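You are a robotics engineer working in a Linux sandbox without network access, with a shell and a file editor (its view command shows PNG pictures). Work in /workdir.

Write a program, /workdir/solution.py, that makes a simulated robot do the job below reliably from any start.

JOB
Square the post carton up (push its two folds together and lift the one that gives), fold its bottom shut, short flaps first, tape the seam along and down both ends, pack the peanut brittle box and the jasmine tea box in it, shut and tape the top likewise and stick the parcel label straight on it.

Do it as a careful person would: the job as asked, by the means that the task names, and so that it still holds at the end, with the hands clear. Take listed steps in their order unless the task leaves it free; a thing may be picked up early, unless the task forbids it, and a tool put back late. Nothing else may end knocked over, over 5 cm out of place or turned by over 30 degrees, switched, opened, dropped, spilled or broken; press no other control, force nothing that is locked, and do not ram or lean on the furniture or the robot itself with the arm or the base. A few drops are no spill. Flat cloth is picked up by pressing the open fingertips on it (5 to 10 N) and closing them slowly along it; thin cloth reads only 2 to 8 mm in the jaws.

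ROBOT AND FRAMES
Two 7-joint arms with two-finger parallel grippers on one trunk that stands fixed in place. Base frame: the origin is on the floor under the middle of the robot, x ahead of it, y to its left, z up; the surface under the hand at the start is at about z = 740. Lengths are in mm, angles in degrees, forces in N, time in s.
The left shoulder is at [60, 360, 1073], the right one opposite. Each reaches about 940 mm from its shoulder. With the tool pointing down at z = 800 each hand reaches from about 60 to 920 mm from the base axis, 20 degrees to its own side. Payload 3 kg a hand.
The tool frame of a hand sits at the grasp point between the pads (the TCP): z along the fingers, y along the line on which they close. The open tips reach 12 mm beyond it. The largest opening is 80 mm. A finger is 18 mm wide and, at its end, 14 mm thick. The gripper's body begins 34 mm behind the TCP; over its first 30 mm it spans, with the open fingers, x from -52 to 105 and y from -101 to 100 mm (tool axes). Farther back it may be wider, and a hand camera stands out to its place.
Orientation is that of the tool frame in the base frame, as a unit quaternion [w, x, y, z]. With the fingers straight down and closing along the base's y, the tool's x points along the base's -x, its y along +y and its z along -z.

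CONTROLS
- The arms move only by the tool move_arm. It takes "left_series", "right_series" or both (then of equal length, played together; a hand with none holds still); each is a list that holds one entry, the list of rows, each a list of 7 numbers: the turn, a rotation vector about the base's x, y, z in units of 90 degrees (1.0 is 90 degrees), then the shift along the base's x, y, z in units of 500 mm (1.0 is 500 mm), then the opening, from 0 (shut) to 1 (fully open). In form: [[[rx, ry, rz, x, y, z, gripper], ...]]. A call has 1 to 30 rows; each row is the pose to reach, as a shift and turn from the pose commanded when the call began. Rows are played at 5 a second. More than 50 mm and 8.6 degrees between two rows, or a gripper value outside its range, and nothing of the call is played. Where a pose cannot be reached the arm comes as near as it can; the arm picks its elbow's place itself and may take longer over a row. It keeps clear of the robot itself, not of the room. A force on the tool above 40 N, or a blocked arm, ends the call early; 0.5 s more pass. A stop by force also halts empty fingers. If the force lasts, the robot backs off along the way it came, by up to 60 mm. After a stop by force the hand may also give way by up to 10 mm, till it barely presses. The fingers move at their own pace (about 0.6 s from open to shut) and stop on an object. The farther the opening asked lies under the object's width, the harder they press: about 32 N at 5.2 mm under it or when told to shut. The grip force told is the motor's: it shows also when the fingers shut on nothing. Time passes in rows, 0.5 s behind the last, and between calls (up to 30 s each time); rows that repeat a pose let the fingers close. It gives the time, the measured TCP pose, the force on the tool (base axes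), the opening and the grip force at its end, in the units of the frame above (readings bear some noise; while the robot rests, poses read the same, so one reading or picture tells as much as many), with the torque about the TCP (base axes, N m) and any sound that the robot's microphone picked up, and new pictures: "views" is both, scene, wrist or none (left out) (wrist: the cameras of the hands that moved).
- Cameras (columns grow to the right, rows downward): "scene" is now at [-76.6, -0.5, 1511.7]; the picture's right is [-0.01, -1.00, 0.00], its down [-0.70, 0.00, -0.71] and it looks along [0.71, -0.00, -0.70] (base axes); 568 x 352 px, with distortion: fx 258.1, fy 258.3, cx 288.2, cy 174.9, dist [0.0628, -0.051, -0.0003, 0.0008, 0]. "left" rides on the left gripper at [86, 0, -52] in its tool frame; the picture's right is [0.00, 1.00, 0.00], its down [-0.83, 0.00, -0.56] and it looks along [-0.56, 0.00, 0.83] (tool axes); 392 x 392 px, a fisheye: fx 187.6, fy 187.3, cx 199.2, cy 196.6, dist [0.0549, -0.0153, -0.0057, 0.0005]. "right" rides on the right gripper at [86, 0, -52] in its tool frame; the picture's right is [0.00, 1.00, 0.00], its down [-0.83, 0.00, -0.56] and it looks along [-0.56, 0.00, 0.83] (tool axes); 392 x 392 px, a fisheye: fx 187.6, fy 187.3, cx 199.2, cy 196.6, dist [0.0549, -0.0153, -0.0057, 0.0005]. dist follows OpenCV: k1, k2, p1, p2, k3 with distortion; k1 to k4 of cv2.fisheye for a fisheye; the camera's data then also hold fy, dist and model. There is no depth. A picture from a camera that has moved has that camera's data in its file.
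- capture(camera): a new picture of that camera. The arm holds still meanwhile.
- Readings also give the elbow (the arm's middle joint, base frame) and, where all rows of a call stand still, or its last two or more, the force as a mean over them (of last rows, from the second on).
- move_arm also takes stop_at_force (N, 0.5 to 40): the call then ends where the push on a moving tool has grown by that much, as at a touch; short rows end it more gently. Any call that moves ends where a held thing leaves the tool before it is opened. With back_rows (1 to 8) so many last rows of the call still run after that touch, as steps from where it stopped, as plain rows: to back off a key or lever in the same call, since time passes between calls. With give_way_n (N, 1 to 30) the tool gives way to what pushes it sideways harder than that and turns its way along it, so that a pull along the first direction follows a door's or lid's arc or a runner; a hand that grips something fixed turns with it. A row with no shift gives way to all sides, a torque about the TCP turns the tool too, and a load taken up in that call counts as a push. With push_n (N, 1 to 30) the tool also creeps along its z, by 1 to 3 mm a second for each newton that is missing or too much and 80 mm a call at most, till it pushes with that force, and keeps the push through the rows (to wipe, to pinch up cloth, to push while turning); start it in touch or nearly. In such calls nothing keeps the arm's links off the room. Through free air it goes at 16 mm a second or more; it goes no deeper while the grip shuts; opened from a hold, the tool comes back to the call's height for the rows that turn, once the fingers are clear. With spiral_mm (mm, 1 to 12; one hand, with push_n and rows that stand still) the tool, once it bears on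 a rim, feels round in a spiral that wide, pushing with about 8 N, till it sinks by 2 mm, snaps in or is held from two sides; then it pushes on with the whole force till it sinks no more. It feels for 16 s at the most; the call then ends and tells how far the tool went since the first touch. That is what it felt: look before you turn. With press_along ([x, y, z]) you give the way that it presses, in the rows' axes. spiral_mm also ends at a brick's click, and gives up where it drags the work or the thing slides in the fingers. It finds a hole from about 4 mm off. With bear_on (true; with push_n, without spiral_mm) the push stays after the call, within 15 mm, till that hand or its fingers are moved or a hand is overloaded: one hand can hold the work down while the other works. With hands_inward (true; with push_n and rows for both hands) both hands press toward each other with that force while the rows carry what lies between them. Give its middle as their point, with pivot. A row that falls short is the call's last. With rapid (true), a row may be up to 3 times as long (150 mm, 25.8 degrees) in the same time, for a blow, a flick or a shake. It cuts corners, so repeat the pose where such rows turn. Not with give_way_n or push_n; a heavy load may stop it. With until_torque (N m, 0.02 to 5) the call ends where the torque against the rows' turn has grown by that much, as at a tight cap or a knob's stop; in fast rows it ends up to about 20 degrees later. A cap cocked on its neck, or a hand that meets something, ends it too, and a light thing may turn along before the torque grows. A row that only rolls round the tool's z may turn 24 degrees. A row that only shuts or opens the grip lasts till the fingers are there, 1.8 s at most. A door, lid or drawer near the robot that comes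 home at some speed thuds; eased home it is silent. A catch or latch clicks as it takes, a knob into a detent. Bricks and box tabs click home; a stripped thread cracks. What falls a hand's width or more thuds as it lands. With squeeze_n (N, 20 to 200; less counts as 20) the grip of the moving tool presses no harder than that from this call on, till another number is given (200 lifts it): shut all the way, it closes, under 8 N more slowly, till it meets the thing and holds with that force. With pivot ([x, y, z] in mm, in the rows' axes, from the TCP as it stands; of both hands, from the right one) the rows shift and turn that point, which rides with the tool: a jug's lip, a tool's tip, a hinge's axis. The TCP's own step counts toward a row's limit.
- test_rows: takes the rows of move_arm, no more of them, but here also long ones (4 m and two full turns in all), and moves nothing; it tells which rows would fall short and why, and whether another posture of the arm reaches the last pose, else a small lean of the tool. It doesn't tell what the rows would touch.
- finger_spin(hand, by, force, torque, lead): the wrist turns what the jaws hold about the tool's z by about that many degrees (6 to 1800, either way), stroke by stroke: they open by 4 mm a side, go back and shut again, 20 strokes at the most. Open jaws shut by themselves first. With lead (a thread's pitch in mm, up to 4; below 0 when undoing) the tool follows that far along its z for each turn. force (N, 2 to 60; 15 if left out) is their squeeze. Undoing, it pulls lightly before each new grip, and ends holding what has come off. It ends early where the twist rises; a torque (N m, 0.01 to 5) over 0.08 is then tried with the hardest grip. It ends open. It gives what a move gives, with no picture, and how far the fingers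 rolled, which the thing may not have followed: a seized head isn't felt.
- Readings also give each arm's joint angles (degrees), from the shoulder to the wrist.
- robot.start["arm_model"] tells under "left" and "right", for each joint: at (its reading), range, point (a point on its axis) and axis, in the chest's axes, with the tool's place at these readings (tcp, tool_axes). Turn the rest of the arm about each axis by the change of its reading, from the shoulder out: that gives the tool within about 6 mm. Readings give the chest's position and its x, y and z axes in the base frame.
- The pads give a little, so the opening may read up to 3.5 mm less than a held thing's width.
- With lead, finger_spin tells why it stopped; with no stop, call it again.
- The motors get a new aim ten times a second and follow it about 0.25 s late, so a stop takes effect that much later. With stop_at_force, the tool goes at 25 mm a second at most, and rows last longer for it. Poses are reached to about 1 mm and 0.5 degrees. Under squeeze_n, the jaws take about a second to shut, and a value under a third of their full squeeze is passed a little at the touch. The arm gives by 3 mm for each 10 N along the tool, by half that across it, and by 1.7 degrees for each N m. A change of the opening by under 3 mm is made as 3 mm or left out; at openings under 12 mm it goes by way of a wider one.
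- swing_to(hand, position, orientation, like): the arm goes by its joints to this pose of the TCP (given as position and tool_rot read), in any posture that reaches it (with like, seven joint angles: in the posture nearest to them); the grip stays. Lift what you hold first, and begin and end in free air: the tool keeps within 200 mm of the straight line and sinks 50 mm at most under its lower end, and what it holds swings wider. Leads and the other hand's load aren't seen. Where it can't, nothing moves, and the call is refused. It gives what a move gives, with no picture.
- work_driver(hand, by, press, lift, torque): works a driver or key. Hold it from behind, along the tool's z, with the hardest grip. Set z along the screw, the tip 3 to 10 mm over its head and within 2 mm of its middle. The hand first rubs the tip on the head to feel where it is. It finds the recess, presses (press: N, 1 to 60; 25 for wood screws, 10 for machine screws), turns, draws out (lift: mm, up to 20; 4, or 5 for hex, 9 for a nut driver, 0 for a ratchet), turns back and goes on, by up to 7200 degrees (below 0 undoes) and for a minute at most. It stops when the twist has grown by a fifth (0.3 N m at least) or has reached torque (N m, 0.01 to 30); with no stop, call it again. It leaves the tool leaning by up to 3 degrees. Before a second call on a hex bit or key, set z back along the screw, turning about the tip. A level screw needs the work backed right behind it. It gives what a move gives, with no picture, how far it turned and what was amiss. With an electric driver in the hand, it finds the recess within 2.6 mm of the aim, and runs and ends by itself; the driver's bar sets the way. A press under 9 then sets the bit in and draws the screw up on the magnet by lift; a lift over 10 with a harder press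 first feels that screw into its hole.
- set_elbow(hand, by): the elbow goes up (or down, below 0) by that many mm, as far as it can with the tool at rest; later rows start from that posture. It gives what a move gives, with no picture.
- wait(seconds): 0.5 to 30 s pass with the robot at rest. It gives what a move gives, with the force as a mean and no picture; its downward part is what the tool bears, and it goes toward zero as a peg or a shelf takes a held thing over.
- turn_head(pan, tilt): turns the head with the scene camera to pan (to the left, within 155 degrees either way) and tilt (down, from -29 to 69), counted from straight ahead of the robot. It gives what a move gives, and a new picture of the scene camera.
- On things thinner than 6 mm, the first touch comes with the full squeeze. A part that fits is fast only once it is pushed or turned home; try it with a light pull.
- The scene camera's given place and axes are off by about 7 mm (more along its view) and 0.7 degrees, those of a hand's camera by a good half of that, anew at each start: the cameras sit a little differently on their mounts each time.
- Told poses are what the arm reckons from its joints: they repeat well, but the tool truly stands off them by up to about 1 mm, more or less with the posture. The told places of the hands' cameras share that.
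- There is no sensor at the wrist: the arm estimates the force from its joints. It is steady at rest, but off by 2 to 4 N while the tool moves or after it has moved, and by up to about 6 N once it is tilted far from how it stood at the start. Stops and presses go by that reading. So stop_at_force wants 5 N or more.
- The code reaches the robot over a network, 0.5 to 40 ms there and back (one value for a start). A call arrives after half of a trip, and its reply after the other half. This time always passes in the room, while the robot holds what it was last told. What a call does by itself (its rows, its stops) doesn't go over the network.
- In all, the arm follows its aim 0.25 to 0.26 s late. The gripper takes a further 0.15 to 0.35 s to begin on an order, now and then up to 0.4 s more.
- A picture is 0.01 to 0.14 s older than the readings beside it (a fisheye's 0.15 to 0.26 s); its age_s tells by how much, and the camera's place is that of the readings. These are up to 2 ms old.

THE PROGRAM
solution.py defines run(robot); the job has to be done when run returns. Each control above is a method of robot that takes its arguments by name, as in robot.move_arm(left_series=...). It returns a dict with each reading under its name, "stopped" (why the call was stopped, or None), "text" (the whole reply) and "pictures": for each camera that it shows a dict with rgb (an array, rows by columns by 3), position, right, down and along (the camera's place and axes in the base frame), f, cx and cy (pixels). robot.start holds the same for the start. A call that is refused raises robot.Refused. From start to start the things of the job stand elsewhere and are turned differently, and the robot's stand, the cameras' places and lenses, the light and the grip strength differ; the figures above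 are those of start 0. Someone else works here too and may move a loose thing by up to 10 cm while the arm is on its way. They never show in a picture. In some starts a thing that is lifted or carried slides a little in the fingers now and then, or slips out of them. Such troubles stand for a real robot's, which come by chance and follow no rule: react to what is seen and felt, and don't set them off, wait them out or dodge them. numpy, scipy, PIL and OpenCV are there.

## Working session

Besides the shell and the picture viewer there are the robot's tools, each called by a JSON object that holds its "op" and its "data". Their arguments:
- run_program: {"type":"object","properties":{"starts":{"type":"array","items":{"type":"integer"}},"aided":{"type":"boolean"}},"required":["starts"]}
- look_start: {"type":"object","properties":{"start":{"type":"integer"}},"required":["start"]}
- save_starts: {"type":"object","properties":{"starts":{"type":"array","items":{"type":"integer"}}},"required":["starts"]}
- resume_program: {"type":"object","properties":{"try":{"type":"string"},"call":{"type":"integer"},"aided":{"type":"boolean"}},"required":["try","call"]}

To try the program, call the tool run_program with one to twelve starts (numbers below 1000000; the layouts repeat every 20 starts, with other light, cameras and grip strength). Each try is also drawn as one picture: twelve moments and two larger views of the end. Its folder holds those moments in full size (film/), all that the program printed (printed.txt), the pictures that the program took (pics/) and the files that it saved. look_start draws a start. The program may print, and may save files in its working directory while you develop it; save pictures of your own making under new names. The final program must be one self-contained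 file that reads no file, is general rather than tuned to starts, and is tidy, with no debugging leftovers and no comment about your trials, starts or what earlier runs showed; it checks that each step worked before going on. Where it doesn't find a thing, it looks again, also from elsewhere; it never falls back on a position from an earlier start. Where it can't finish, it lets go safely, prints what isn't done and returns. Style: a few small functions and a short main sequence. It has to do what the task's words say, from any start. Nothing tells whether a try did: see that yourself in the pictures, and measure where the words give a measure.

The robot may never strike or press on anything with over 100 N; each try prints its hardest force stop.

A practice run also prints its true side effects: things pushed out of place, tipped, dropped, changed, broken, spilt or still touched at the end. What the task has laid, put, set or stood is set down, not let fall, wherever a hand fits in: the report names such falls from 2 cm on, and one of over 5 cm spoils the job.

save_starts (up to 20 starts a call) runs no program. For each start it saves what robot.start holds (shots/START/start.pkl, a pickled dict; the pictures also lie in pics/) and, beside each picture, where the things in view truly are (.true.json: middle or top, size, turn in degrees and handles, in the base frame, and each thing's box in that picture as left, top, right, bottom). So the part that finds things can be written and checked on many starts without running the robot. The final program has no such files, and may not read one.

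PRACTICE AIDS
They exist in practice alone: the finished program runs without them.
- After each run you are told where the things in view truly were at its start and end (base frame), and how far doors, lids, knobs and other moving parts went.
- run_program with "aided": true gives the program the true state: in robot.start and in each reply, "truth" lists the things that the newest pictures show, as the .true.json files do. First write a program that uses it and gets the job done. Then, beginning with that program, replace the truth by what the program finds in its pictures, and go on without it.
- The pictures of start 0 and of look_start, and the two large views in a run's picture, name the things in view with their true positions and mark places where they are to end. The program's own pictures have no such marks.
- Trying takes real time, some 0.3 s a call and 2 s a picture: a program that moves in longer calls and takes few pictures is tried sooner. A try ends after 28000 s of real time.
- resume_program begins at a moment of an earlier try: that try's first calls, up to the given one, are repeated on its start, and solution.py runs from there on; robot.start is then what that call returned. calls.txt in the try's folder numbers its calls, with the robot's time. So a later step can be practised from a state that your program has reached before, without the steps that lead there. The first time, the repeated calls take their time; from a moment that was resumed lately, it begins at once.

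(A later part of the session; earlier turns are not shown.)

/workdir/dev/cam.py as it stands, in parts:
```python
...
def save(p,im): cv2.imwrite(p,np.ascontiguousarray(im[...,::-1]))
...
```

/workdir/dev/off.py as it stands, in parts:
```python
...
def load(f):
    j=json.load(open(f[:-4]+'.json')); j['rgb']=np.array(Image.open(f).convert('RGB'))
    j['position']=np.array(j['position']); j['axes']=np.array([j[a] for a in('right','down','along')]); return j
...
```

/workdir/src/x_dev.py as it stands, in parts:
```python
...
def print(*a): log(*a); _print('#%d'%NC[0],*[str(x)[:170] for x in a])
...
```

View /tmp/m.png

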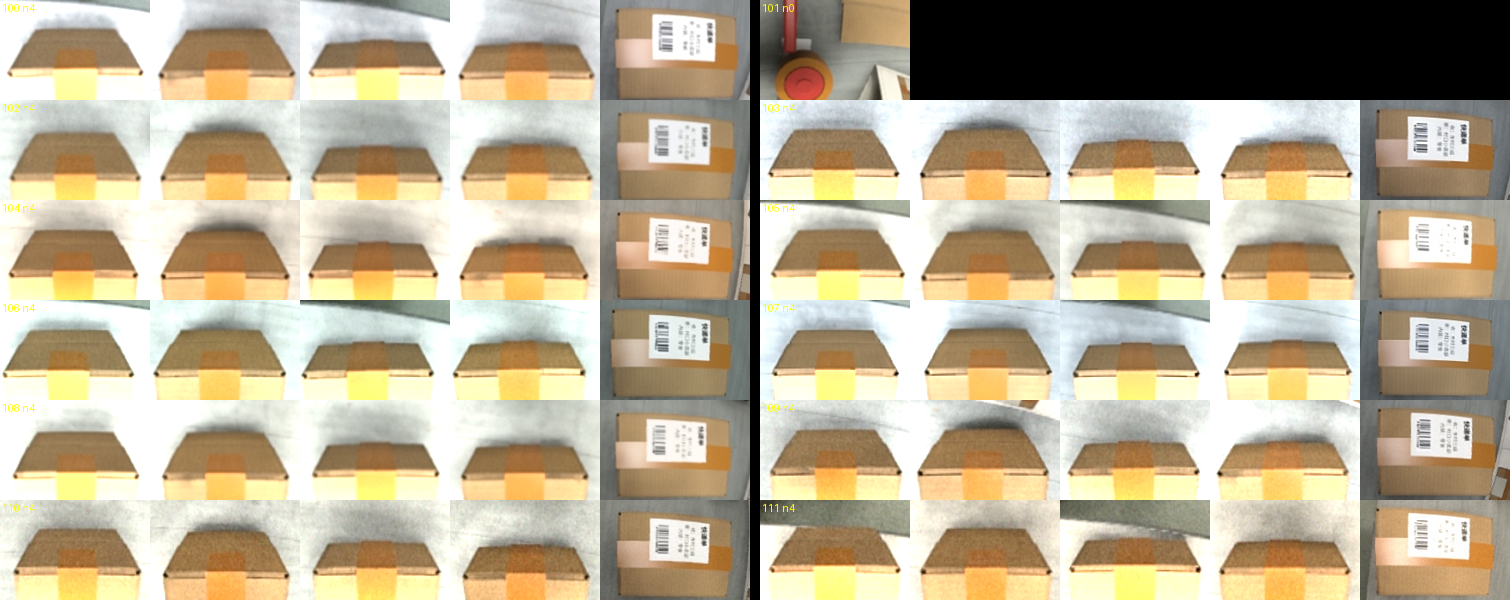

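{"op": "run_program", "data": {"starts": [112,113,114,115,116,117,118,119,121,129,130,137], "aided": false}}

```text
start 112: the program ran to its end; ended at 1283 s after 610 calls; force stops 0; side effects: none; picture: runs/100_start112/film.png
truly, at the start (base frame, mm): post carton middle [607.0, -178.0, 742.0], turned -95.0 degrees; peanut brittle box middle [595.0, 42.0, 758.0], turned 167.0 degrees; post carton inside top [563.0, -174.0, 818.0], turned -95.0 degrees; jasmine tea box middle [639.0, 143.0, 760.0], turned 43.0 degrees; parcel label middle [785.0, 123.0, 815.0], turned -80.0 degrees; post carton back bottom flap middle [506.0, -319.0, 751.0], turned to 0.0 degrees (shut 90.0, open 0.0); post carton back wall middle [594.0, -327.0, 751.0], turned to 178.0 degrees (shut 90.0, open 0.0); label feeder middle [811.0, 128.0, 777.0], turned -80.0 degrees; post carton back top flap middle [683.0, -335.0, 751.0], turned to 0.0 degrees (shut 90.0, open 0.0); post carton front bottom flap middle [519.0, -170.0, 742.0], turned to 0.0 degrees (shut 90.0, open 0.0); post carton left bottom flap middle [526.0, -135.0, 748.0], turned to 0.0 degrees (shut 90.0, open 0.0); post carton left wall middle [610.0, -143.0, 748.0], turned to 2.0 degrees (shut 90.0, open 0.0); post carton front top flap middle [696.0, -186.0, 742.0], turned to 0.0 degrees (shut 90.0, open 0.0); red tape gun middle [682.0, -541.0, 769.0], turned 23.0 degrees; post carton left top flap middle [695.0, -150.0, 748.0], turned to 0.0 degrees (shut 90.0, open 0.0)
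truly, at the end (base frame, mm): post carton middle [619.0, -315.0, 792.0], turned -172.0 degrees; parcel label middle [606.0, -211.0, 845.0], turned -82.0 degrees; post carton right top flap middle [535.0, -249.0, 839.0], turned to 89.8 degrees (shut 90.0, open 0.0)
truly, parts that move: post carton back bottom flap turns from 90 (shut) to 0 (open) degrees: 0 at the start, -2.1 to 90.3 on the way, 90 at the end; post carton back wall turns from 90 (shut) to 0 (open) degrees: 178 at the start, 46.9 to 178 on the way, 90.2 at the end; post carton back top flap turns from 90 (shut) to 0 (open) degrees: 0 at the start, -60.8 to 90.3 on the way, 90.2 at the end; post carton front bottom flap turns from 90 (shut) to 0 (open) degrees: 0 at the start, -1.5 to 90.3 on the way, 90 at the end; post carton left bottom flap turns from 90 (shut) to 0 (open) degrees: 0 at the start, 0 to 119.8 on the way, 89.7 at the end; post carton left wall turns from 90 (shut) to 0 (open) degrees: 2 at the start, 2 to 133.1 on the way, 89.8 at the end; post carton front top flap turns from 90 (shut) to 0 (open) degrees: 0 at the start, -60.4 to 90.3 on the way, 90.1 at the end; post carton left top flap turns from 90 (shut) to 0 (open) degrees: 0 at the start, -0.1 to 123.9 on the way, 89.8 at the end
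Backing off: the tape has not taken

start 113: the program ran to its end; ended at 559 s after 321 calls; force stops 0; side effects: none; picture: runs/100_start113/film.png
truly, at the start (base frame, mm): post carton middle [616.0, -299.0, 742.0], turned -87.0 degrees; peanut brittle box middle [540.0, -72.0, 758.0], turned -21.0 degrees; post carton inside top [571.0, -302.0, 818.0], turned -87.0 degrees; jasmine tea box middle [554.0, 116.0, 760.0], turned -18.0 degrees; parcel label middle [695.0, -13.0, 815.0], turned -69.0 degrees; label feeder middle [719.0, -4.0, 777.0], turned -69.0 degrees; post carton back bottom flap middle [536.0, -454.0, 751.0], turned to 0.0 degrees (shut 90.0, open 0.0); post carton back wall middle [625.0, -449.0, 751.0], turned to 178.0 degrees (shut 90.0, open 0.0); post carton front bottom flap middle [527.0, -304.0, 742.0], turned to 0.0 degrees (shut 90.0, open 0.0); post carton left bottom flap middle [529.0, -269.0, 748.0], turned to 0.0 degrees (shut 90.0, open 0.0); post carton back top flap middle [713.0, -443.0, 751.0], turned to 0.0 degrees (shut 90.0, open 0.0); post carton left wall middle [614.0, -264.0, 748.0], turned to 2.0 degrees (shut 90.0, open 0.0); red tape gun middle [614.0, -665.0, 769.0], turned 27.0 degrees; post carton front top flap middle [705.0, -294.0, 742.0], turned to 0.0 degrees (shut 90.0, open 0.0); post carton left top flap middle [699.0, -259.0, 748.0], turned to 0.0 degrees (shut 90.0, open 0.0)
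truly, at the end (base frame, mm): post carton middle [604.0, -309.0, 866.0], turned 6.0 degrees; peanut brittle box middle [457.0, 39.0, 758.0], turned -20.0 degrees; jasmine tea box middle [554.0, 116.0, 760.0], turned -18.0 degrees; parcel label middle [695.0, -13.0, 815.0], turned -69.0 degrees; post carton front bottom flap middle [600.0, -279.0, 940.0], turned to 52.5 degrees (shut 90.0, open 0.0); post carton left bottom flap middle [522.0, -240.0, 915.0], turned to 87.2 degrees (shut 90.0, open 0.0); post carton left wall middle [484.0, -244.0, 866.0], turned to 89.8 degrees (shut 90.0, open 0.0)
truly, parts that move: post carton back bottom flap turns from 90 (shut) to 0 (open) degrees: 0 at the start, -2.1 to 90.3 on the way, 52.5 at the end; post carton back wall turns from 90 (shut) to 0 (open) degrees: 178 at the start, 46.9 to 178 on the way, 90.2 at the end; post carton front bottom flap turns from 90 (shut) to 0 (open) degrees: 0 at the start, -1.5 to 90.3 on the way, 52.5 at the end; post carton left bottom flap turns from 90 (shut) to 0 (open) degrees: 0 at the start, 0 to 121.3 on the way, 87.2 at the end; post carton back top flap turns from 90 (shut) to 0 (open) degrees: 0 at the start, -0.6 to 3.9 on the way, 1.3 at the end; post carton left wall turns from 90 (shut) to 0 (open) degrees: 2 at the start, 2 to 133.1 on the way, 89.8 at the end; post carton front top flap turns from 90 (shut) to 0 (open) degrees: 0 at the start, -1.5 to 2.1 on the way, 0.4 at the end; post carton left top flap turns from 90 (shut) to 0 (open) degrees: 0 at the start, 0 to 0 on the way, 0 at the end
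Backing off: stopped in row 29 (right hand): the held thing left the tool; the commanded pose is now the measured one
Backing off: the tape gun is not to be seen
Backing off: the tape gun is not to be seen
Backing off: the tape gun is not to be seen
Not done: shut and tape the bottom; roll the carton onto its end; stand it upright; spread its flaps; pack the peanut brittle box; pack the jasmine tea box; raise the flaps; turn the carton for taping; shut and tape the top; put the gun back; take the label; stick it on; press it down; clear the hands

start 114: the program ran to its end; ended at 1091 s after 531 calls; force stops 0; side effects: none; picture: runs/100_start114/film.png
truly, at the start (base frame, mm): post carton middle [592.0, -275.0, 742.0], turned -90.0 degrees; peanut brittle box middle [436.0, -30.0, 758.0], turned 89.0 degrees; post carton inside top [548.0, -275.0, 818.0], turned -90.0 degrees; jasmine tea box middle [548.0, 25.0, 760.0], turned -169.0 degrees; parcel label middle [667.0, -20.0, 815.0], turned -90.0 degrees; post carton back bottom flap middle [503.0, -425.0, 751.0], turned to 0.0 degrees (shut 90.0, open 0.0); post carton back wall middle [592.0, -425.0, 751.0], turned to 178.0 degrees (shut 90.0, open 0.0); label feeder middle [693.0, -20.0, 777.0], turned -90.0 degrees; post carton front bottom flap middle [503.0, -275.0, 742.0], turned to 0.0 degrees (shut 90.0, open 0.0); post carton left bottom flap middle [507.0, -240.0, 748.0], turned to 0.0 degrees (shut 90.0, open 0.0); post carton left wall middle [592.0, -240.0, 748.0], turned to 2.0 degrees (shut 90.0, open 0.0); post carton back top flap middle [681.0, -425.0, 751.0], turned to 0.0 degrees (shut 90.0, open 0.0); post carton front top flap middle [681.0, -275.0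, 742.0], turned to 0.0 degrees (shut 90.0, open 0.0); post carton left top flap middle [677.0, -240.0, 748.0], turned to 0.0 degrees (shut 90.0, open 0.0); red tape gun middle [601.0, -686.0, 769.0], turned 10.0 degrees
truly, at the end (base frame, mm): post carton middle [622.0, -314.0, 792.0], turned -174.0 degrees; parcel label middle [612.0, -208.0, 845.0], turned -83.0 degrees; red tape gun middle [603.0, -687.0, 769.0], turned 10.0 degrees
truly, parts that move: post carton back bottom flap turns from 90 (shut) to 0 (open) degrees: 0 at the start, -2.1 to 90.3 on the way, 90 at the end; post carton back wall turns from 90 (shut) to 0 (open) degrees: 178 at the start, 47.2 to 178 on the way, 90.3 at the end; post carton front bottom flap turns from 90 (shut) to 0 (open) degrees: 0 at the start, -1.5 to 90.3 on the way, 90 at the end; post carton left bottom flap turns from 90 (shut) to 0 (open) degrees: 0 at the start, 0 to 122.1 on the way, 89.7 at the end; post carton left wall turns from 90 (shut) to 0 (open) degrees: 2 at the start, 2 to 132.8 on the way, 89.7 at the end; post carton back top flap turns from 90 (shut) to 0 (open) degrees: 0 at the start, -62 to 90.3 on the way, 90.1 at the end; post carton front top flap turns from 90 (shut) to 0 (open) degrees: 0 at the start, -61.9 to 90.3 on the way, 90.1 at the end; post carton left top flap turns from 90 (shut) to 0 (open) degrees: 0 at the start, 0 to 123.3 on the way, 89.8 at the end

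start 115: the program ran to its end; ended at 1138 s after 548 calls; force stops 0; side effects: none; picture: runs/100_start115/film.png
truly, at the start (base frame, mm): post carton middle [632.0, -263.0, 742.0], turned -74.0 degrees; peanut brittle box middle [564.0, -52.0, 758.0], turned -21.0 degrees; post carton inside top [589.0, -276.0, 818.0], turned -74.0 degrees; jasmine tea box middle [552.0, 80.0, 760.0], turned 7.0 degrees; parcel label middle [728.0, -17.0, 815.0], turned -79.0 degrees; post carton front bottom flap middle [547.0, -288.0, 742.0], turned to 0.0 degrees (shut 90.0, open 0.0); post carton left bottom flap middle [541.0, -253.0, 748.0], turned to 0.0 degrees (shut 90.0, open 0.0); post carton back bottom flap middle [589.0, -432.0, 751.0], turned to 0.0 degrees (shut 90.0, open 0.0); post carton left wall middle [622.0, -230.0, 748.0], turned to 2.0 degrees (shut 90.0, open 0.0); label feeder middle [753.0, -13.0, 777.0], turned -79.0 degrees; post carton back wall middle [674.0, -407.0, 751.0], turned to 178.0 degrees (shut 90.0, open 0.0); post carton left top flap middle [704.0, -206.0, 748.0], turned to 0.0 degrees (shut 90.0, open 0.0); post carton front top flap middle [717.0, -238.0, 742.0], turned to 0.0 degrees (shut 90.0, open 0.0); post carton back top flap middle [759.0, -382.0, 751.0], turned to 0.0 degrees (shut 90.0, open 0.0); red tape gun middle [630.0, -636.0, 769.0], turned 4.0 degrees
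truly, at the end (base frame, mm): post carton middle [616.0, -312.0, 792.0], turned -173.0 degrees; parcel label middle [608.0, -204.0, 845.0], turned -82.0 degrees; post carton right top flap middle [533.0, -245.0, 839.0], turned to 89.8 degrees (shut 90.0, open 0.0)
truly, parts that move: post carton front bottom flap turns from 90 (shut) to 0 (open) degrees: 0 at the start, -1.5 to 90.3 on the way, 90 at the end; post carton left bottom flap turns from 90 (shut) to 0 (open) degrees: 0 at the start, 0 to 119.8 on the way, 89.7 at the end; post carton back bottom flap turns from 90 (shut) to 0 (open) degrees: 0 at the start, -2.1 to 90.3 on the way, 90 at the end; post carton left wall turns from 90 (shut) to 0 (open) degrees: 2 at the start, 2 to 132.8 on the way, 89.8 at the end; post carton back wall turns from 90 (shut) to 0 (open) degrees: 178 at the start, 47.2 to 178 on the way, 90.2 at the end; post carton left top flap turns from 90 (shut) to 0 (open) degrees: 0 at the start, -0.1 to 122.5 on the way, 89.8 at the end; post carton front top flap turns from 90 (shut) to 0 (open) degrees: 0 at the start, -62.2 to 90.3 on the way, 90.1 at the end; post carton back top flap turns from 90 (shut) to 0 (open) degrees: 0 at the start, -60.9 to 90.3 on the way, 90.1 at the end

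start 116: the program ran to its end; ended at 1217 s after 574 calls; force stops 0; side effects: none; picture: runs/100_start116/film.png
truly, at the start (base frame, mm): post carton middle [655.0, -164.0, 742.0], turned -95.0 degrees; peanut brittle box middle [580.0, 50.0, 758.0], turned 161.0 degrees; post carton inside top [610.0, -160.0, 818.0], turned -95.0 degrees; jasmine tea box middle [602.0, 135.0, 760.0], turned -3.0 degrees; parcel label middle [767.0, 80.0, 815.0], turned -90.0 degrees; post carton back bottom flap middle [552.0, -305.0, 751.0], turned to 0.0 degrees (shut 90.0, open 0.0); post carton back wall middle [640.0, -314.0, 751.0], turned to 178.0 degrees (shut 90.0, open 0.0); post carton front bottom flap middle [566.0, -156.0, 742.0], turned to 0.0 degrees (shut 90.0, open 0.0); post carton left bottom flap middle [573.0, -122.0, 748.0], turned to 0.0 degrees (shut 90.0, open 0.0); post carton left wall middle [658.0, -130.0, 748.0], turned to 2.0 degrees (shut 90.0, open 0.0); post carton back top flap middle [729.0, -322.0, 751.0], turned to 0.0 degrees (shut 90.0, open 0.0); post carton front top flap middle [743.0, -173.0, 742.0], turned to 0.0 degrees (shut 90.0, open 0.0); post carton left top flap middle [742.0, -137.0, 748.0], turned to 0.0 degrees (shut 90.0, open 0.0); label feeder middle [793.0, 80.0, 777.0], turned -90.0 degrees; red tape gun middle [701.0, -586.0, 769.0], turned 10.0 degrees
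truly, at the end (base frame, mm): post carton middle [627.0, -315.0, 792.0], turned -173.0 degrees; parcel label middle [612.0, -209.0, 845.0], turned -83.0 degrees
truly, parts that move: post carton back bottom flap turns from 90 (shut) to 0 (open) degrees: 0 at the start, -2.1 to 90.3 on the way, 90 at the end; post carton back wall turns from 90 (shut) to 0 (open) degrees: 178 at the start, 46.6 to 178 on the way, 90.2 at the end; post carton front bottom flap turns from 90 (shut) to 0 (open) degrees: 0 at the start, -1.4 to 90.3 on the way, 90 at the end; post carton left bottom flap turns from 90 (shut) to 0 (open) degrees: 0 at the start, 0 to 122.2 on the way, 89.7 at the end; post carton left wall turns from 90 (shut) to 0 (open) degrees: 2 at the start, 2 to 133.4 on the way, 89.8 at the end; post carton back top flap turns from 90 (shut) to 0 (open) degrees: 0 at the start, -61 to 90.3 on the way, 90.1 at the end; post carton front top flap turns from 90 (shut) to 0 (open) degrees: 0 at the start, -62.4 to 90.3 on the way, 90.1 at the end; post carton left top flap turns from 90 (shut) to 0 (open) degrees: 0 at the start, -0.1 to 121 on the way, 89.8 at the end
Backing off: stopped in row 7 (left hand): the force on the tool changed by as much as was asked; the commanded pose now lies on the row's line, as far along as the tool got

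start 117: the program ran to its end; ended at 1170 s after 562 calls; force stops 0; side effects: none; picture: runs/100_start117/film.png
truly, at the start (base frame, mm): post carton middle [568.0, -318.0, 742.0], turned -92.0 degrees; peanut brittle box middle [529.0, -88.0, 758.0], turned -25.0 degrees; post carton inside top [523.0, -316.0, 818.0], turned -92.0 degrees; jasmine tea box middle [524.0, 17.0, 760.0], turned -83.0 degrees; parcel label middle [662.0, 17.0, 815.0], turned -69.0 degrees; label feeder middle [686.0, 26.0, 777.0], turned -69.0 degrees; post carton left bottom flap middle [484.0, -279.0, 748.0], turned to 0.0 degrees (shut 90.0, open 0.0); post carton front bottom flap middle [479.0, -314.0, 742.0], turned to 0.0 degrees (shut 90.0, open 0.0); post carton back bottom flap middle [473.0, -464.0, 751.0], turned to 0.0 degrees (shut 90.0, open 0.0); post carton left wall middle [569.0, -283.0, 748.0], turned to 2.0 degrees (shut 90.0, open 0.0); post carton back wall middle [562.0, -467.0, 751.0], turned to 178.0 degrees (shut 90.0, open 0.0); post carton left top flap middle [654.0, -286.0, 748.0], turned to 0.0 degrees (shut 90.0, open 0.0); post carton front top flap middle [657.0, -321.0, 742.0], turned to 0.0 degrees (shut 90.0, open 0.0); post carton back top flap middle [651.0, -471.0, 751.0], turned to 0.0 degrees (shut 90.0, open 0.0); leaflet middle [895.0, -268.0, 873.0], turned -92.0 degrees
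truly, at the end (base frame, mm): post carton middle [617.0, -314.0, 792.0], turned -172.0 degrees; parcel label middle [600.0, -209.0, 845.0], turned -82.0 degrees; post carton right top flap middle [533.0, -248.0, 839.0], turned to 89.8 degrees (shut 90.0, open 0.0)
truly, parts that move: post carton left bottom flap turns from 90 (shut) to 0 (open) degrees: 0 at the start, 0 to 120 on the way, 89.7 at the end; post carton front bottom flap turns from 90 (shut) to 0 (open) degrees: 0 at the start, -1.5 to 90.3 on the way, 90 at the end; post carton back bottom flap turns from 90 (shut) to 0 (open) degrees: 0 at the start, -2.1 to 90.3 on the way, 90 at the end; post carton left wall turns from 90 (shut) to 0 (open) degrees: 2 at the start, 2 to 132.9 on the way, 89.8 at the end; post carton back wall turns from 90 (shut) to 0 (open) degrees: 178 at the start, 47.1 to 178 on the way, 90.2 at the end; post carton left top flap turns from 90 (shut) to 0 (open) degrees: 0 at the start, -0.1 to 122.2 on the way, 89.8 at the end; post carton front top flap turns from 90 (shut) to 0 (open) degrees: 0 at the start, -61.9 to 90.3 on the way, 90.1 at the end; post carton back top flap turns from 90 (shut) to 0 (open) degrees: 0 at the start, -61.1 to 90.3 on the way, 90.1 at the end

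start 118: the program ran to its end; ended at 1132 s after 558 calls; force stops 0; side effects: none; picture: runs/100_start118/film.png
truly, at the start (base frame, mm): post carton middle [620.0, -99.0, 742.0], turned -96.0 degrees; peanut brittle box middle [409.0, 51.0, 758.0], turned 112.0 degrees; post carton inside top [575.0, -95.0, 818.0], turned -96.0 degrees; jasmine tea box middle [398.0, 187.0, 760.0], turned -109.0 degrees; parcel label middle [532.0, 170.0, 815.0], turned -65.0 degrees; label feeder middle [555.0, 181.0, 777.0], turned -65.0 degrees; post carton back wall middle [605.0, -249.0, 751.0], turned to 178.0 degrees (shut 90.0, open 0.0); post carton back bottom flap middle [516.0, -240.0, 751.0], turned to 0.0 degrees (shut 90.0, open 0.0); post carton back top flap middle [693.0, -257.0, 751.0], turned to 0.0 degrees (shut 90.0, open 0.0); post carton front bottom flap middle [531.0, -91.0, 742.0], turned to 0.0 degrees (shut 90.0, open 0.0); post carton left wall middle [623.0, -64.0, 748.0], turned to 2.0 degrees (shut 90.0, open 0.0); post carton left bottom flap middle [539.0, -56.0, 748.0], turned to 0.0 degrees (shut 90.0, open 0.0); post carton front top flap middle [708.0, -108.0, 742.0], turned to 0.0 degrees (shut 90.0, open 0.0); post carton left top flap middle [708.0, -73.0, 748.0], turned to 0.0 degrees (shut 90.0, open 0.0); leaflet middle [910.0, -151.0, 873.0], turned -91.0 degrees; red tape gun middle [529.0, -521.0, 769.0], turned 5.0 degrees
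truly, at the end (base frame, mm): post carton middle [613.0, -315.0, 792.0], turned -173.0 degrees; parcel label middle [609.0, -209.0, 845.0], turned -83.0 degrees; red tape gun middle [529.0, -523.0, 769.0], turned 4.0 degrees; label feeder middle [555.0, 181.0, 777.0], turned -65.0 degrees; post carton right top flap middle [531.0, -248.0, 839.0], turned to 89.8 degrees (shut 90.0, open 0.0)
truly, parts that move: post carton back wall turns from 90 (shut) to 0 (open) degrees: 178 at the start, 47.1 to 178 on the way, 90.2 at the end; post carton back bottom flap turns from 90 (shut) to 0 (open) degrees: 0 at the start, -2.1 to 90.3 on the way, 90 at the end; post carton back top flap turns from 90 (shut) to 0 (open) degrees: 0 at the start, -61.2 to 90.3 on the way, 90.1 at the end; post carton front bottom flap turns from 90 (shut) to 0 (open) degrees: 0 at the start, -1.5 to 90.3 on the way, 90 at the end; post carton left wall turns from 90 (shut) to 0 (open) degrees: 2 at the start, 2 to 132.9 on the way, 89.8 at the end; post carton left bottom flap turns from 90 (shut) to 0 (open) degrees: 0 at the start, 0 to 123.4 on the way, 89.7 at the end; post carton front top flap turns from 90 (shut) to 0 (open) degrees: 0 at the start, -62.2 to 90.3 on the way, 90.1 at the end; post carton left top flap turns from 90 (shut) to 0 (open) degrees: 0 at the start, 0 to 123.2 on the way, 89.8 at the end

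start 119: the program ran to its end; ended at 1159 s after 566 calls; force stops 0; side effects: none; picture: runs/100_start119/film.png
truly, at the start (base frame, mm): post carton middle [642.0, -225.0, 742.0], turned -90.0 degrees; peanut brittle box middle [614.0, 32.0, 758.0], turned -96.0 degrees; post carton inside top [597.0, -225.0, 818.0], turned -90.0 degrees; jasmine tea box middle [525.0, 179.0, 760.0], turned 162.0 degrees; parcel label middle [717.0, 30.0, 815.0], turned -90.0 degrees; post carton back bottom flap middle [553.0, -375.0, 751.0], turned to 0.0 degrees (shut 90.0, open 0.0); label feeder middle [743.0, 30.0, 777.0], turned -90.0 degrees; post carton back wall middle [642.0, -375.0, 751.0], turned to 178.0 degrees (shut 90.0, open 0.0); post carton front bottom flap middle [553.0, -225.0, 742.0], turned to 0.0 degrees (shut 90.0, open 0.0); post carton left bottom flap middle [557.0, -190.0, 748.0], turned to 0.0 degrees (shut 90.0, open 0.0); post carton left wall middle [642.0, -190.0, 748.0], turned to 2.0 degrees (shut 90.0, open 0.0); post carton back top flap middle [731.0, -375.0, 751.0], turned to 0.0 degrees (shut 90.0, open 0.0); post carton front top flap middle [731.0, -225.0, 742.0], turned to 0.0 degrees (shut 90.0, open 0.0); post carton left top flap middle [727.0, -190.0, 748.0], turned to 0.0 degrees (shut 90.0, open 0.0)
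truly, at the end (base frame, mm): post carton middle [617.0, -313.0, 792.0], turned -173.0 degrees; parcel label middle [606.0, -208.0, 845.0], turned -83.0 degrees; post carton right top flap middle [534.0, -246.0, 839.0], turned to 89.8 degrees (shut 90.0, open 0.0)
truly, parts that move: post carton back bottom flap turns from 90 (shut) to 0 (open) degrees: 0 at the start, -2.1 to 90.3 on the way, 90 at the end; post carton back wall turns from 90 (shut) to 0 (open) degrees: 178 at the start, 47.1 to 178 on the way, 90.2 at the end; post carton front bottom flap turns from 90 (shut) to 0 (open) degrees: 0 at the start, -1.5 to 90.3 on the way, 90 at the end; post carton left bottom flap turns from 90 (shut) to 0 (open) degrees: 0 at the start, 0 to 120.7 on the way, 89.7 at the end; post carton left wall turns from 90 (shut) to 0 (open) degrees: 2 at the start, 2 to 132.9 on the way, 89.8 at the end; post carton back top flap turns from 90 (shut) to 0 (open) degrees: 0 at the start, -61.5 to 90.3 on the way, 90.1 at the end; post carton front top flap turns from 90 (shut) to 0 (open) degrees: 0 at the start, -62.7 to 90.3 on the way, 90.1 at the end; post carton left top flap turns from 90 (shut) to 0 (open) degrees: 0 at the start, -0.1 to 122.4 on the way, 89.8 at the end
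Backing off: stopped (left hand): the held thing left the tool; the commanded pose is now the measured one

start 121: the program ran to its end; ended at 1156 s after 569 calls; force stops 1, the hardest at 40 N; side effects: none; picture: runs/100_start121/film.png
truly, at the start (base frame, mm): post carton middle [507.0, -301.0, 742.0], turned -95.0 degrees; peanut brittle box middle [493.0, -20.0, 758.0], turned -157.0 degrees; post carton inside top [463.0, -297.0, 818.0], turned -95.0 degrees; jasmine tea box middle [443.0, 147.0, 760.0], turned -24.0 degrees; parcel label middle [639.0, 0.0, 815.0], turned -73.0 degrees; post carton back wall middle [495.0, -450.0, 751.0], turned to 178.0 degrees (shut 90.0, open 0.0); post carton back top flap middle [584.0, -458.0, 751.0], turned to 0.0 degrees (shut 90.0, open 0.0); post carton back bottom flap middle [407.0, -443.0, 751.0], turned to 0.0 degrees (shut 90.0, open 0.0); label feeder middle [664.0, 8.0, 777.0], turned -73.0 degrees; post carton front top flap middle [596.0, -308.0, 742.0], turned to 0.0 degrees (shut 90.0, open 0.0); post carton left wall middle [510.0, -266.0, 748.0], turned to 2.0 degrees (shut 90.0, open 0.0); post carton front bottom flap middle [419.0, -294.0, 742.0], turned to 0.0 degrees (shut 90.0, open 0.0); red tape gun middle [641.0, -651.0, 769.0], turned -6.0 degrees; post carton left top flap middle [595.0, -273.0, 748.0], turned to 0.0 degrees (shut 90.0, open 0.0); post carton left bottom flap middle [426.0, -259.0, 748.0], turned to 0.0 degrees (shut 90.0, open 0.0); leaflet middle [825.0, -314.0, 873.0], turned -109.0 degrees
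truly, at the end (base frame, mm): post carton middle [571.0, -293.0, 792.0], turned -168.0 degrees; parcel label middle [547.0, -190.0, 845.0], turned -77.0 degrees; post carton right top flap middle [482.0, -234.0, 839.0], turned to 89.8 degrees (shut 90.0, open 0.0)
truly, parts that move: post carton back wall turns from 90 (shut) to 0 (open) degrees: 178 at the start, 47.5 to 178 on the way, 90.1 at the end; post carton back top flap turns from 90 (shut) to 0 (open) degrees: 0 at the start, -61.1 to 90.3 on the way, 90.2 at the end; post carton back bottom flap turns from 90 (shut) to 0 (open) degrees: 0 at the start, -2 to 90.3 on the way, 90 at the end; post carton front top flap turns from 90 (shut) to 0 (open) degrees: 0 at the start, -63.2 to 90.3 on the way, 90.1 at the end; post carton left wall turns from 90 (shut) to 0 (open) degrees: 2 at the start, 2 to 132.5 on the way, 89.9 at the end; post carton front bottom flap turns from 90 (shut) to 0 (open) degrees: 0 at the start, -1.5 to 90.3 on the way, 90 at the end; post carton left top flap turns from 90 (shut) to 0 (open) degrees: 0 at the start, -0.1 to 122.8 on the way, 89.8 at the end; post carton left bottom flap turns from 90 (shut) to 0 (open) degrees: 0 at the start, -0.1 to 120.8 on the way, 89.7 at the end
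Backing off: the jasmine tea box is not between the fingers

start 129: the program ran to its end; ended at 867 s after 399 calls; force stops 0; side effects: none; picture: runs/100_start129/film.png
truly, at the start (base frame, mm): post carton middle [569.0, -109.0, 742.0], turned -100.0 degrees; peanut brittle box middle [418.0, 150.0, 758.0], turned 177.0 degrees; post carton inside top [525.0, -101.0, 818.0], turned -100.0 degrees; jasmine tea box middle [502.0, 292.0, 760.0], turned -157.0 degrees; parcel label middle [584.0, 135.0, 815.0], turned -94.0 degrees; label feeder middle [609.0, 134.0, 777.0], turned -94.0 degrees; leaflet middle [824.0, -150.0, 873.0], turned -92.0 degrees; post carton front top flap middle [656.0, -125.0, 742.0], turned to 0.0 degrees (shut 90.0, open 0.0); post carton left top flap middle [659.0, -90.0, 748.0], turned to 0.0 degrees (shut 90.0, open 0.0); post carton left wall middle [575.0, -74.0, 748.0], turned to 2.0 degrees (shut 90.0, open 0.0); post carton back top flap middle [630.0, -272.0, 751.0], turned to 0.0 degrees (shut 90.0, open 0.0); post carton back wall middle [542.0, -256.0, 751.0], turned to 178.0 degrees (shut 90.0, open 0.0); post carton left bottom flap middle [492.0, -59.0, 748.0], turned to 0.0 degrees (shut 90.0, open 0.0); post carton front bottom flap middle [482.0, -93.0, 742.0], turned to 0.0 degrees (shut 90.0, open 0.0); post carton back bottom flap middle [455.0, -241.0, 751.0], turned to 0.0 degrees (shut 90.0, open 0.0); red tape gun middle [499.0, -435.0, 769.0], turned -6.0 degrees
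truly, at the end (base frame, mm): post carton middle [603.0, -346.0, 866.0], turned 12.0 degrees; peanut brittle box middle [418.0, 150.0, 758.0], turned 177.0 degrees; post carton inside top [588.0, -270.0, 911.0], turned 12.0 degrees; jasmine tea box middle [502.0, 292.0, 760.0], turned -157.0 degrees; parcel label middle [584.0, 135.0, 815.0], turned -94.0 degrees; post carton left bottom flap middle [516.0, -285.0, 913.0], turned to 90.0 degrees (shut 90.0, open 0.0); post carton left wall middle [478.0, -293.0, 866.0], turned to 90.1 degrees (shut 90.0, open 0.0); red tape gun middle [504.0, -605.0, 769.0], turned -6.0 degrees; post carton front bottom flap middle [596.0, -308.0, 917.0], turned to 90.2 degrees (shut 90.0, open 0.0); post carton back bottom flap middle [580.0, -233.0, 917.0], turned to 90.3 degrees (shut 90.0, open 0.0); post carton left top flap middle [478.0, -293.0, 781.0], turned to 0.0 degrees (shut 90.0, open 0.0)
truly, parts that move: post carton front top flap turns from 90 (shut) to 0 (open) degrees: 0 at the start, -7.3 to 3.1 on the way, 0.1 at the end; post carton left top flap turns from 90 (shut) to 0 (open) degrees: 0 at the start, 0 to 0 on the way, 0 at the end; post carton left wall turns from 90 (shut) to 0 (open) degrees: 2 at the start, 2 to 133.3 on the way, 90.1 at the end; post carton back top flap turns from 90 (shut) to 0 (open) degrees: 0 at the start, -1.5 to 15.8 on the way, 4.5 at the end; post carton back wall turns from 90 (shut) to 0 (open) degrees: 178 at the start, 46.7 to 178 on the way, 89.9 at the end; post carton left bottom flap turns from 90 (shut) to 0 (open) degrees: 0 at the start, 0 to 120.5 on the way, 90 at the end; post carton front bottom flap turns from 90 (shut) to 0 (open) degrees: 0 at the start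, -1.5 to 90.3 on the way, 90.2 at the end; post carton back bottom flap turns from 90 (shut) to 0 (open) degrees: 0 at the start, -2.1 to 90.4 on the way, 90.3 at the end
Backing off: the tape has not taken
Backing off: the tape has not taken
Backing off: the tape has not taken
Backing off: the tape has not taken
Not done: shut and tape the bottom; roll the carton onto its end; stand it upright; spread its flaps; pack the peanut brittle box; pack the jasmine tea box; raise the flaps; turn the carton for taping; shut and tape the top; put the gun back; take the label; stick it on; press it down; clear the hands

start 130: the program ran to its end; ended at 1115 s after 542 calls; force stops 0; side effects: none; picture: runs/100_start130/film.png
truly, at the start (base frame, mm): post carton middle [528.0, -133.0, 742.0], turned -62.0 degrees; peanut brittle box middle [540.0, 50.0, 758.0], turned 6.0 degrees; post carton inside top [489.0, -154.0, 818.0], turned -62.0 degrees; jasmine tea box middle [542.0, 150.0, 760.0], turned 55.0 degrees; parcel label middle [688.0, 23.0, 815.0], turned -94.0 degrees; post carton back bottom flap middle [521.0, -307.0, 751.0], turned to 0.0 degrees (shut 90.0, open 0.0); post carton back wall middle [599.0, -264.0, 751.0], turned to 178.0 degrees (shut 90.0, open 0.0); post carton front bottom flap middle [450.0, -175.0, 742.0], turned to 0.0 degrees (shut 90.0, open 0.0); post carton left bottom flap middle [437.0, -142.0, 748.0], turned to 0.0 degrees (shut 90.0, open 0.0); post carton left wall middle [511.0, -102.0, 748.0], turned to 2.0 degrees (shut 90.0, open 0.0); post carton back top flap middle [678.0, -222.0, 751.0], turned to 0.0 degrees (shut 90.0, open 0.0); post carton front top flap middle [606.0, -90.0, 742.0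], turned to 0.0 degrees (shut 90.0, open 0.0); post carton left top flap middle [586.0, -61.0, 748.0], turned to 0.0 degrees (shut 90.0, open 0.0); label feeder middle [713.0, 21.0, 777.0], turned -94.0 degrees; red tape gun middle [613.0, -559.0, 769.0], turned 0.0 degrees
truly, at the end (base frame, mm): post carton middle [616.0, -317.0, 792.0], turned -173.0 degrees; parcel label middle [604.0, -211.0, 845.0], turned -83.0 degrees; red tape gun middle [613.0, -560.0, 769.0], turned 0.0 degrees; post carton right top flap middle [534.0, -249.0, 839.0], turned to 89.8 degrees (shut 90.0, open 0.0)
truly, parts that move: post carton back bottom flap turns from 90 (shut) to 0 (open) degrees: 0 at the start, -2.1 to 90.3 on the way, 90 at the end; post carton back wall turns from 90 (shut) to 0 (open) degrees: 178 at the start, 47 to 178 on the way, 90.3 at the end; post carton front bottom flap turns from 90 (shut) to 0 (open) degrees: 0 at the start, -1.5 to 90.3 on the way, 90 at the end; post carton left bottom flap turns from 90 (shut) to 0 (open) degrees: 0 at the start, 0 to 122.9 on the way, 89.7 at the end; post carton left wall turns from 90 (shut) to 0 (open) degrees: 2 at the start, 2 to 133 on the way, 89.7 at the end; post carton back top flap turns from 90 (shut) to 0 (open) degrees: 0 at the start, -60.8 to 90.3 on the way, 90.1 at the end; post carton front top flap turns from 90 (shut) to 0 (open) degrees: 0 at the start, -62.3 to 90.3 on the way, 90.1 at the end; post carton left top flap turns from 90 (shut) to 0 (open) degrees: 0 at the start, -0.1 to 123.5 on the way, 89.8 at the end

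start 137: the program ran to its end; ended at 1163 s after 562 calls; force stops 0; side effects: none; picture: runs/100_start137/film.png
truly, at the start (base frame, mm): post carton middle [568.0, -318.0, 742.0], turned -92.0 degrees; peanut brittle box middle [529.0, -88.0, 758.0], turned -25.0 degrees; post carton inside top [523.0, -316.0, 818.0], turned -92.0 degrees; jasmine tea box middle [524.0, 17.0, 760.0], turned -83.0 degrees; parcel label middle [662.0, 17.0, 815.0], turned -69.0 degrees; post carton back bottom flap middle [473.0, -464.0, 751.0], turned to 0.0 degrees (shut 90.0, open 0.0); post carton front bottom flap middle [479.0, -314.0, 742.0], turned to 0.0 degrees (shut 90.0, open 0.0); post carton left bottom flap middle [484.0, -279.0, 748.0], turned to 0.0 degrees (shut 90.0, open 0.0); post carton back wall middle [562.0, -467.0, 751.0], turned to 178.0 degrees (shut 90.0, open 0.0); post carton left wall middle [569.0, -283.0, 748.0], turned to 2.0 degrees (shut 90.0, open 0.0); post carton back top flap middle [651.0, -471.0, 751.0], turned to 0.0 degrees (shut 90.0, open 0.0); post carton front top flap middle [657.0, -321.0, 742.0], turned to 0.0 degrees (shut 90.0, open 0.0); post carton left top flap middle [654.0, -286.0, 748.0], turned to 0.0 degrees (shut 90.0, open 0.0); label feeder middle [686.0, 26.0, 777.0], turned -69.0 degrees
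truly, at the end (base frame, mm): post carton middle [613.0, -309.0, 792.0], turned -174.0 degrees; parcel label middle [602.0, -205.0, 845.0], turned -83.0 degrees
truly, parts that move: post carton back bottom flap turns from 90 (shut) to 0 (open) degrees: 0 at the start, -2.1 to 90.3 on the way, 90 at the end; post carton front bottom flap turns from 90 (shut) to 0 (open) degrees: 0 at the start, -1.5 to 90.3 on the way, 90 at the end; post carton left bottom flap turns from 90 (shut) to 0 (open) degrees: 0 at the start, 0 to 121.1 on the way, 89.7 at the end; post carton back wall turns from 90 (shut) to 0 (open) degrees: 178 at the start, 47.1 to 178 on the way, 90.2 at the end; post carton left wall turns from 90 (shut) to 0 (open) degrees: 2 at the start, 2 to 132.9 on the way, 89.8 at the end; post carton back top flap turns from 90 (shut) to 0 (open) degrees: 0 at the start, -61 to 90.3 on the way, 90.1 at the end; post carton front top flap turns from 90 (shut) to 0 (open) degrees: 0 at the start, -62.4 to 90.3 on the way, 90.1 at the end; post carton left top flap turns from 90 (shut) to 0 (open) degrees: 0 at the start, 0 to 122.1 on the way, 89.8 at the end
```

```bash
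cd /workdir/runs; cp ../solution.py ../dev/final_100.py; python3 - <<'E'
from PIL import Image
import glob,json
im=Image.new('RGB',(392*4,392*2))
fs=sorted(glob.glob('100_start113/pics/*_right.png')); sc=sorted(glob.glob('100_start113/pics/*_scene.png'))
print([f[-13:-10] for f in fs],[f[-13:-10] for f in sc])
k=[i for i,f in enumerate(fs) if json.load(open(f[:-4]+'.json'))['position'][2]<1050 and i>8]; print(k)
for i,f in enumerate(fs[k[0]:k[0]+2]+fs[-4:-3]): im.paste(Image.open(f),(392*i,0))
im.paste(Image.open(sc[-1]).crop((176,0,568,352)),(392*3,0))
fs=sorted(glob.glob('100_start129/pics/*_right.png')); J=[json.load(open(f[:-4]+'.json')) for f in fs]
tp=[i for i,j in enumerate(J) if abs(j['right'][1])>0.9 and abs(j['along'][2]+0.83)<0.03 and j['position'][1]>-420 and j['position'][2]>1080 and i>6]; print([fs[i][-13:-10] for i in tp])
for n,i in enumerate(tp[:2]+tp[-2:]): im.paste(Image.open(fs[i]).crop((120,80,280,240)).resize((392,392),Image.BICUBIC).point(lambda v:min(255,v*1.5)),(392*n,392))
im.save('/tmp/m.png')
E
grep -n "" 100_start113/calls.txt | sed -n 186,204p | cut -d: -f2 | tr '\n' ';'
```

```text
['000', '009', '012', '016', '019', '042', '074', '087', '120', '122', '140', '142', '150', '159', '167', '175', '177', '192', '200', '209', '213', '217', '231', '240', '244', '251', '257', '263', '268', '276', '285', '289', '296', '302', '308', '313', '321', '329', '334', '341', '347', '353', '358'] ['000', '001', '007', '036', '037', '249', '254', '260', '266', '271', '294', '299', '305', '311', '316', '339', '344', '350', '356', '361']
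[21]
['258', '324', '387', '450']
186 358.4 s swing_to;187 359.7 s move_arm;188 361.0 s move_arm;189 364.5 s swing_to;190 366.6 s move_arm;191 369.9 s swing_to;192 371.1 s move_arm;193 371.1 s capture;194 373.1 s move_arm;195 376.6 s swing_to;196 377.6 s move_arm;197 378.5 s move_arm;198 382.9 s move_arm;199 385.2 s move_arm;200 386.3 s move_arm;201 386.4 s capture;202 388.4 s move_arm;203 392.3 s swing_to;204 393.4 s move_arm;
```

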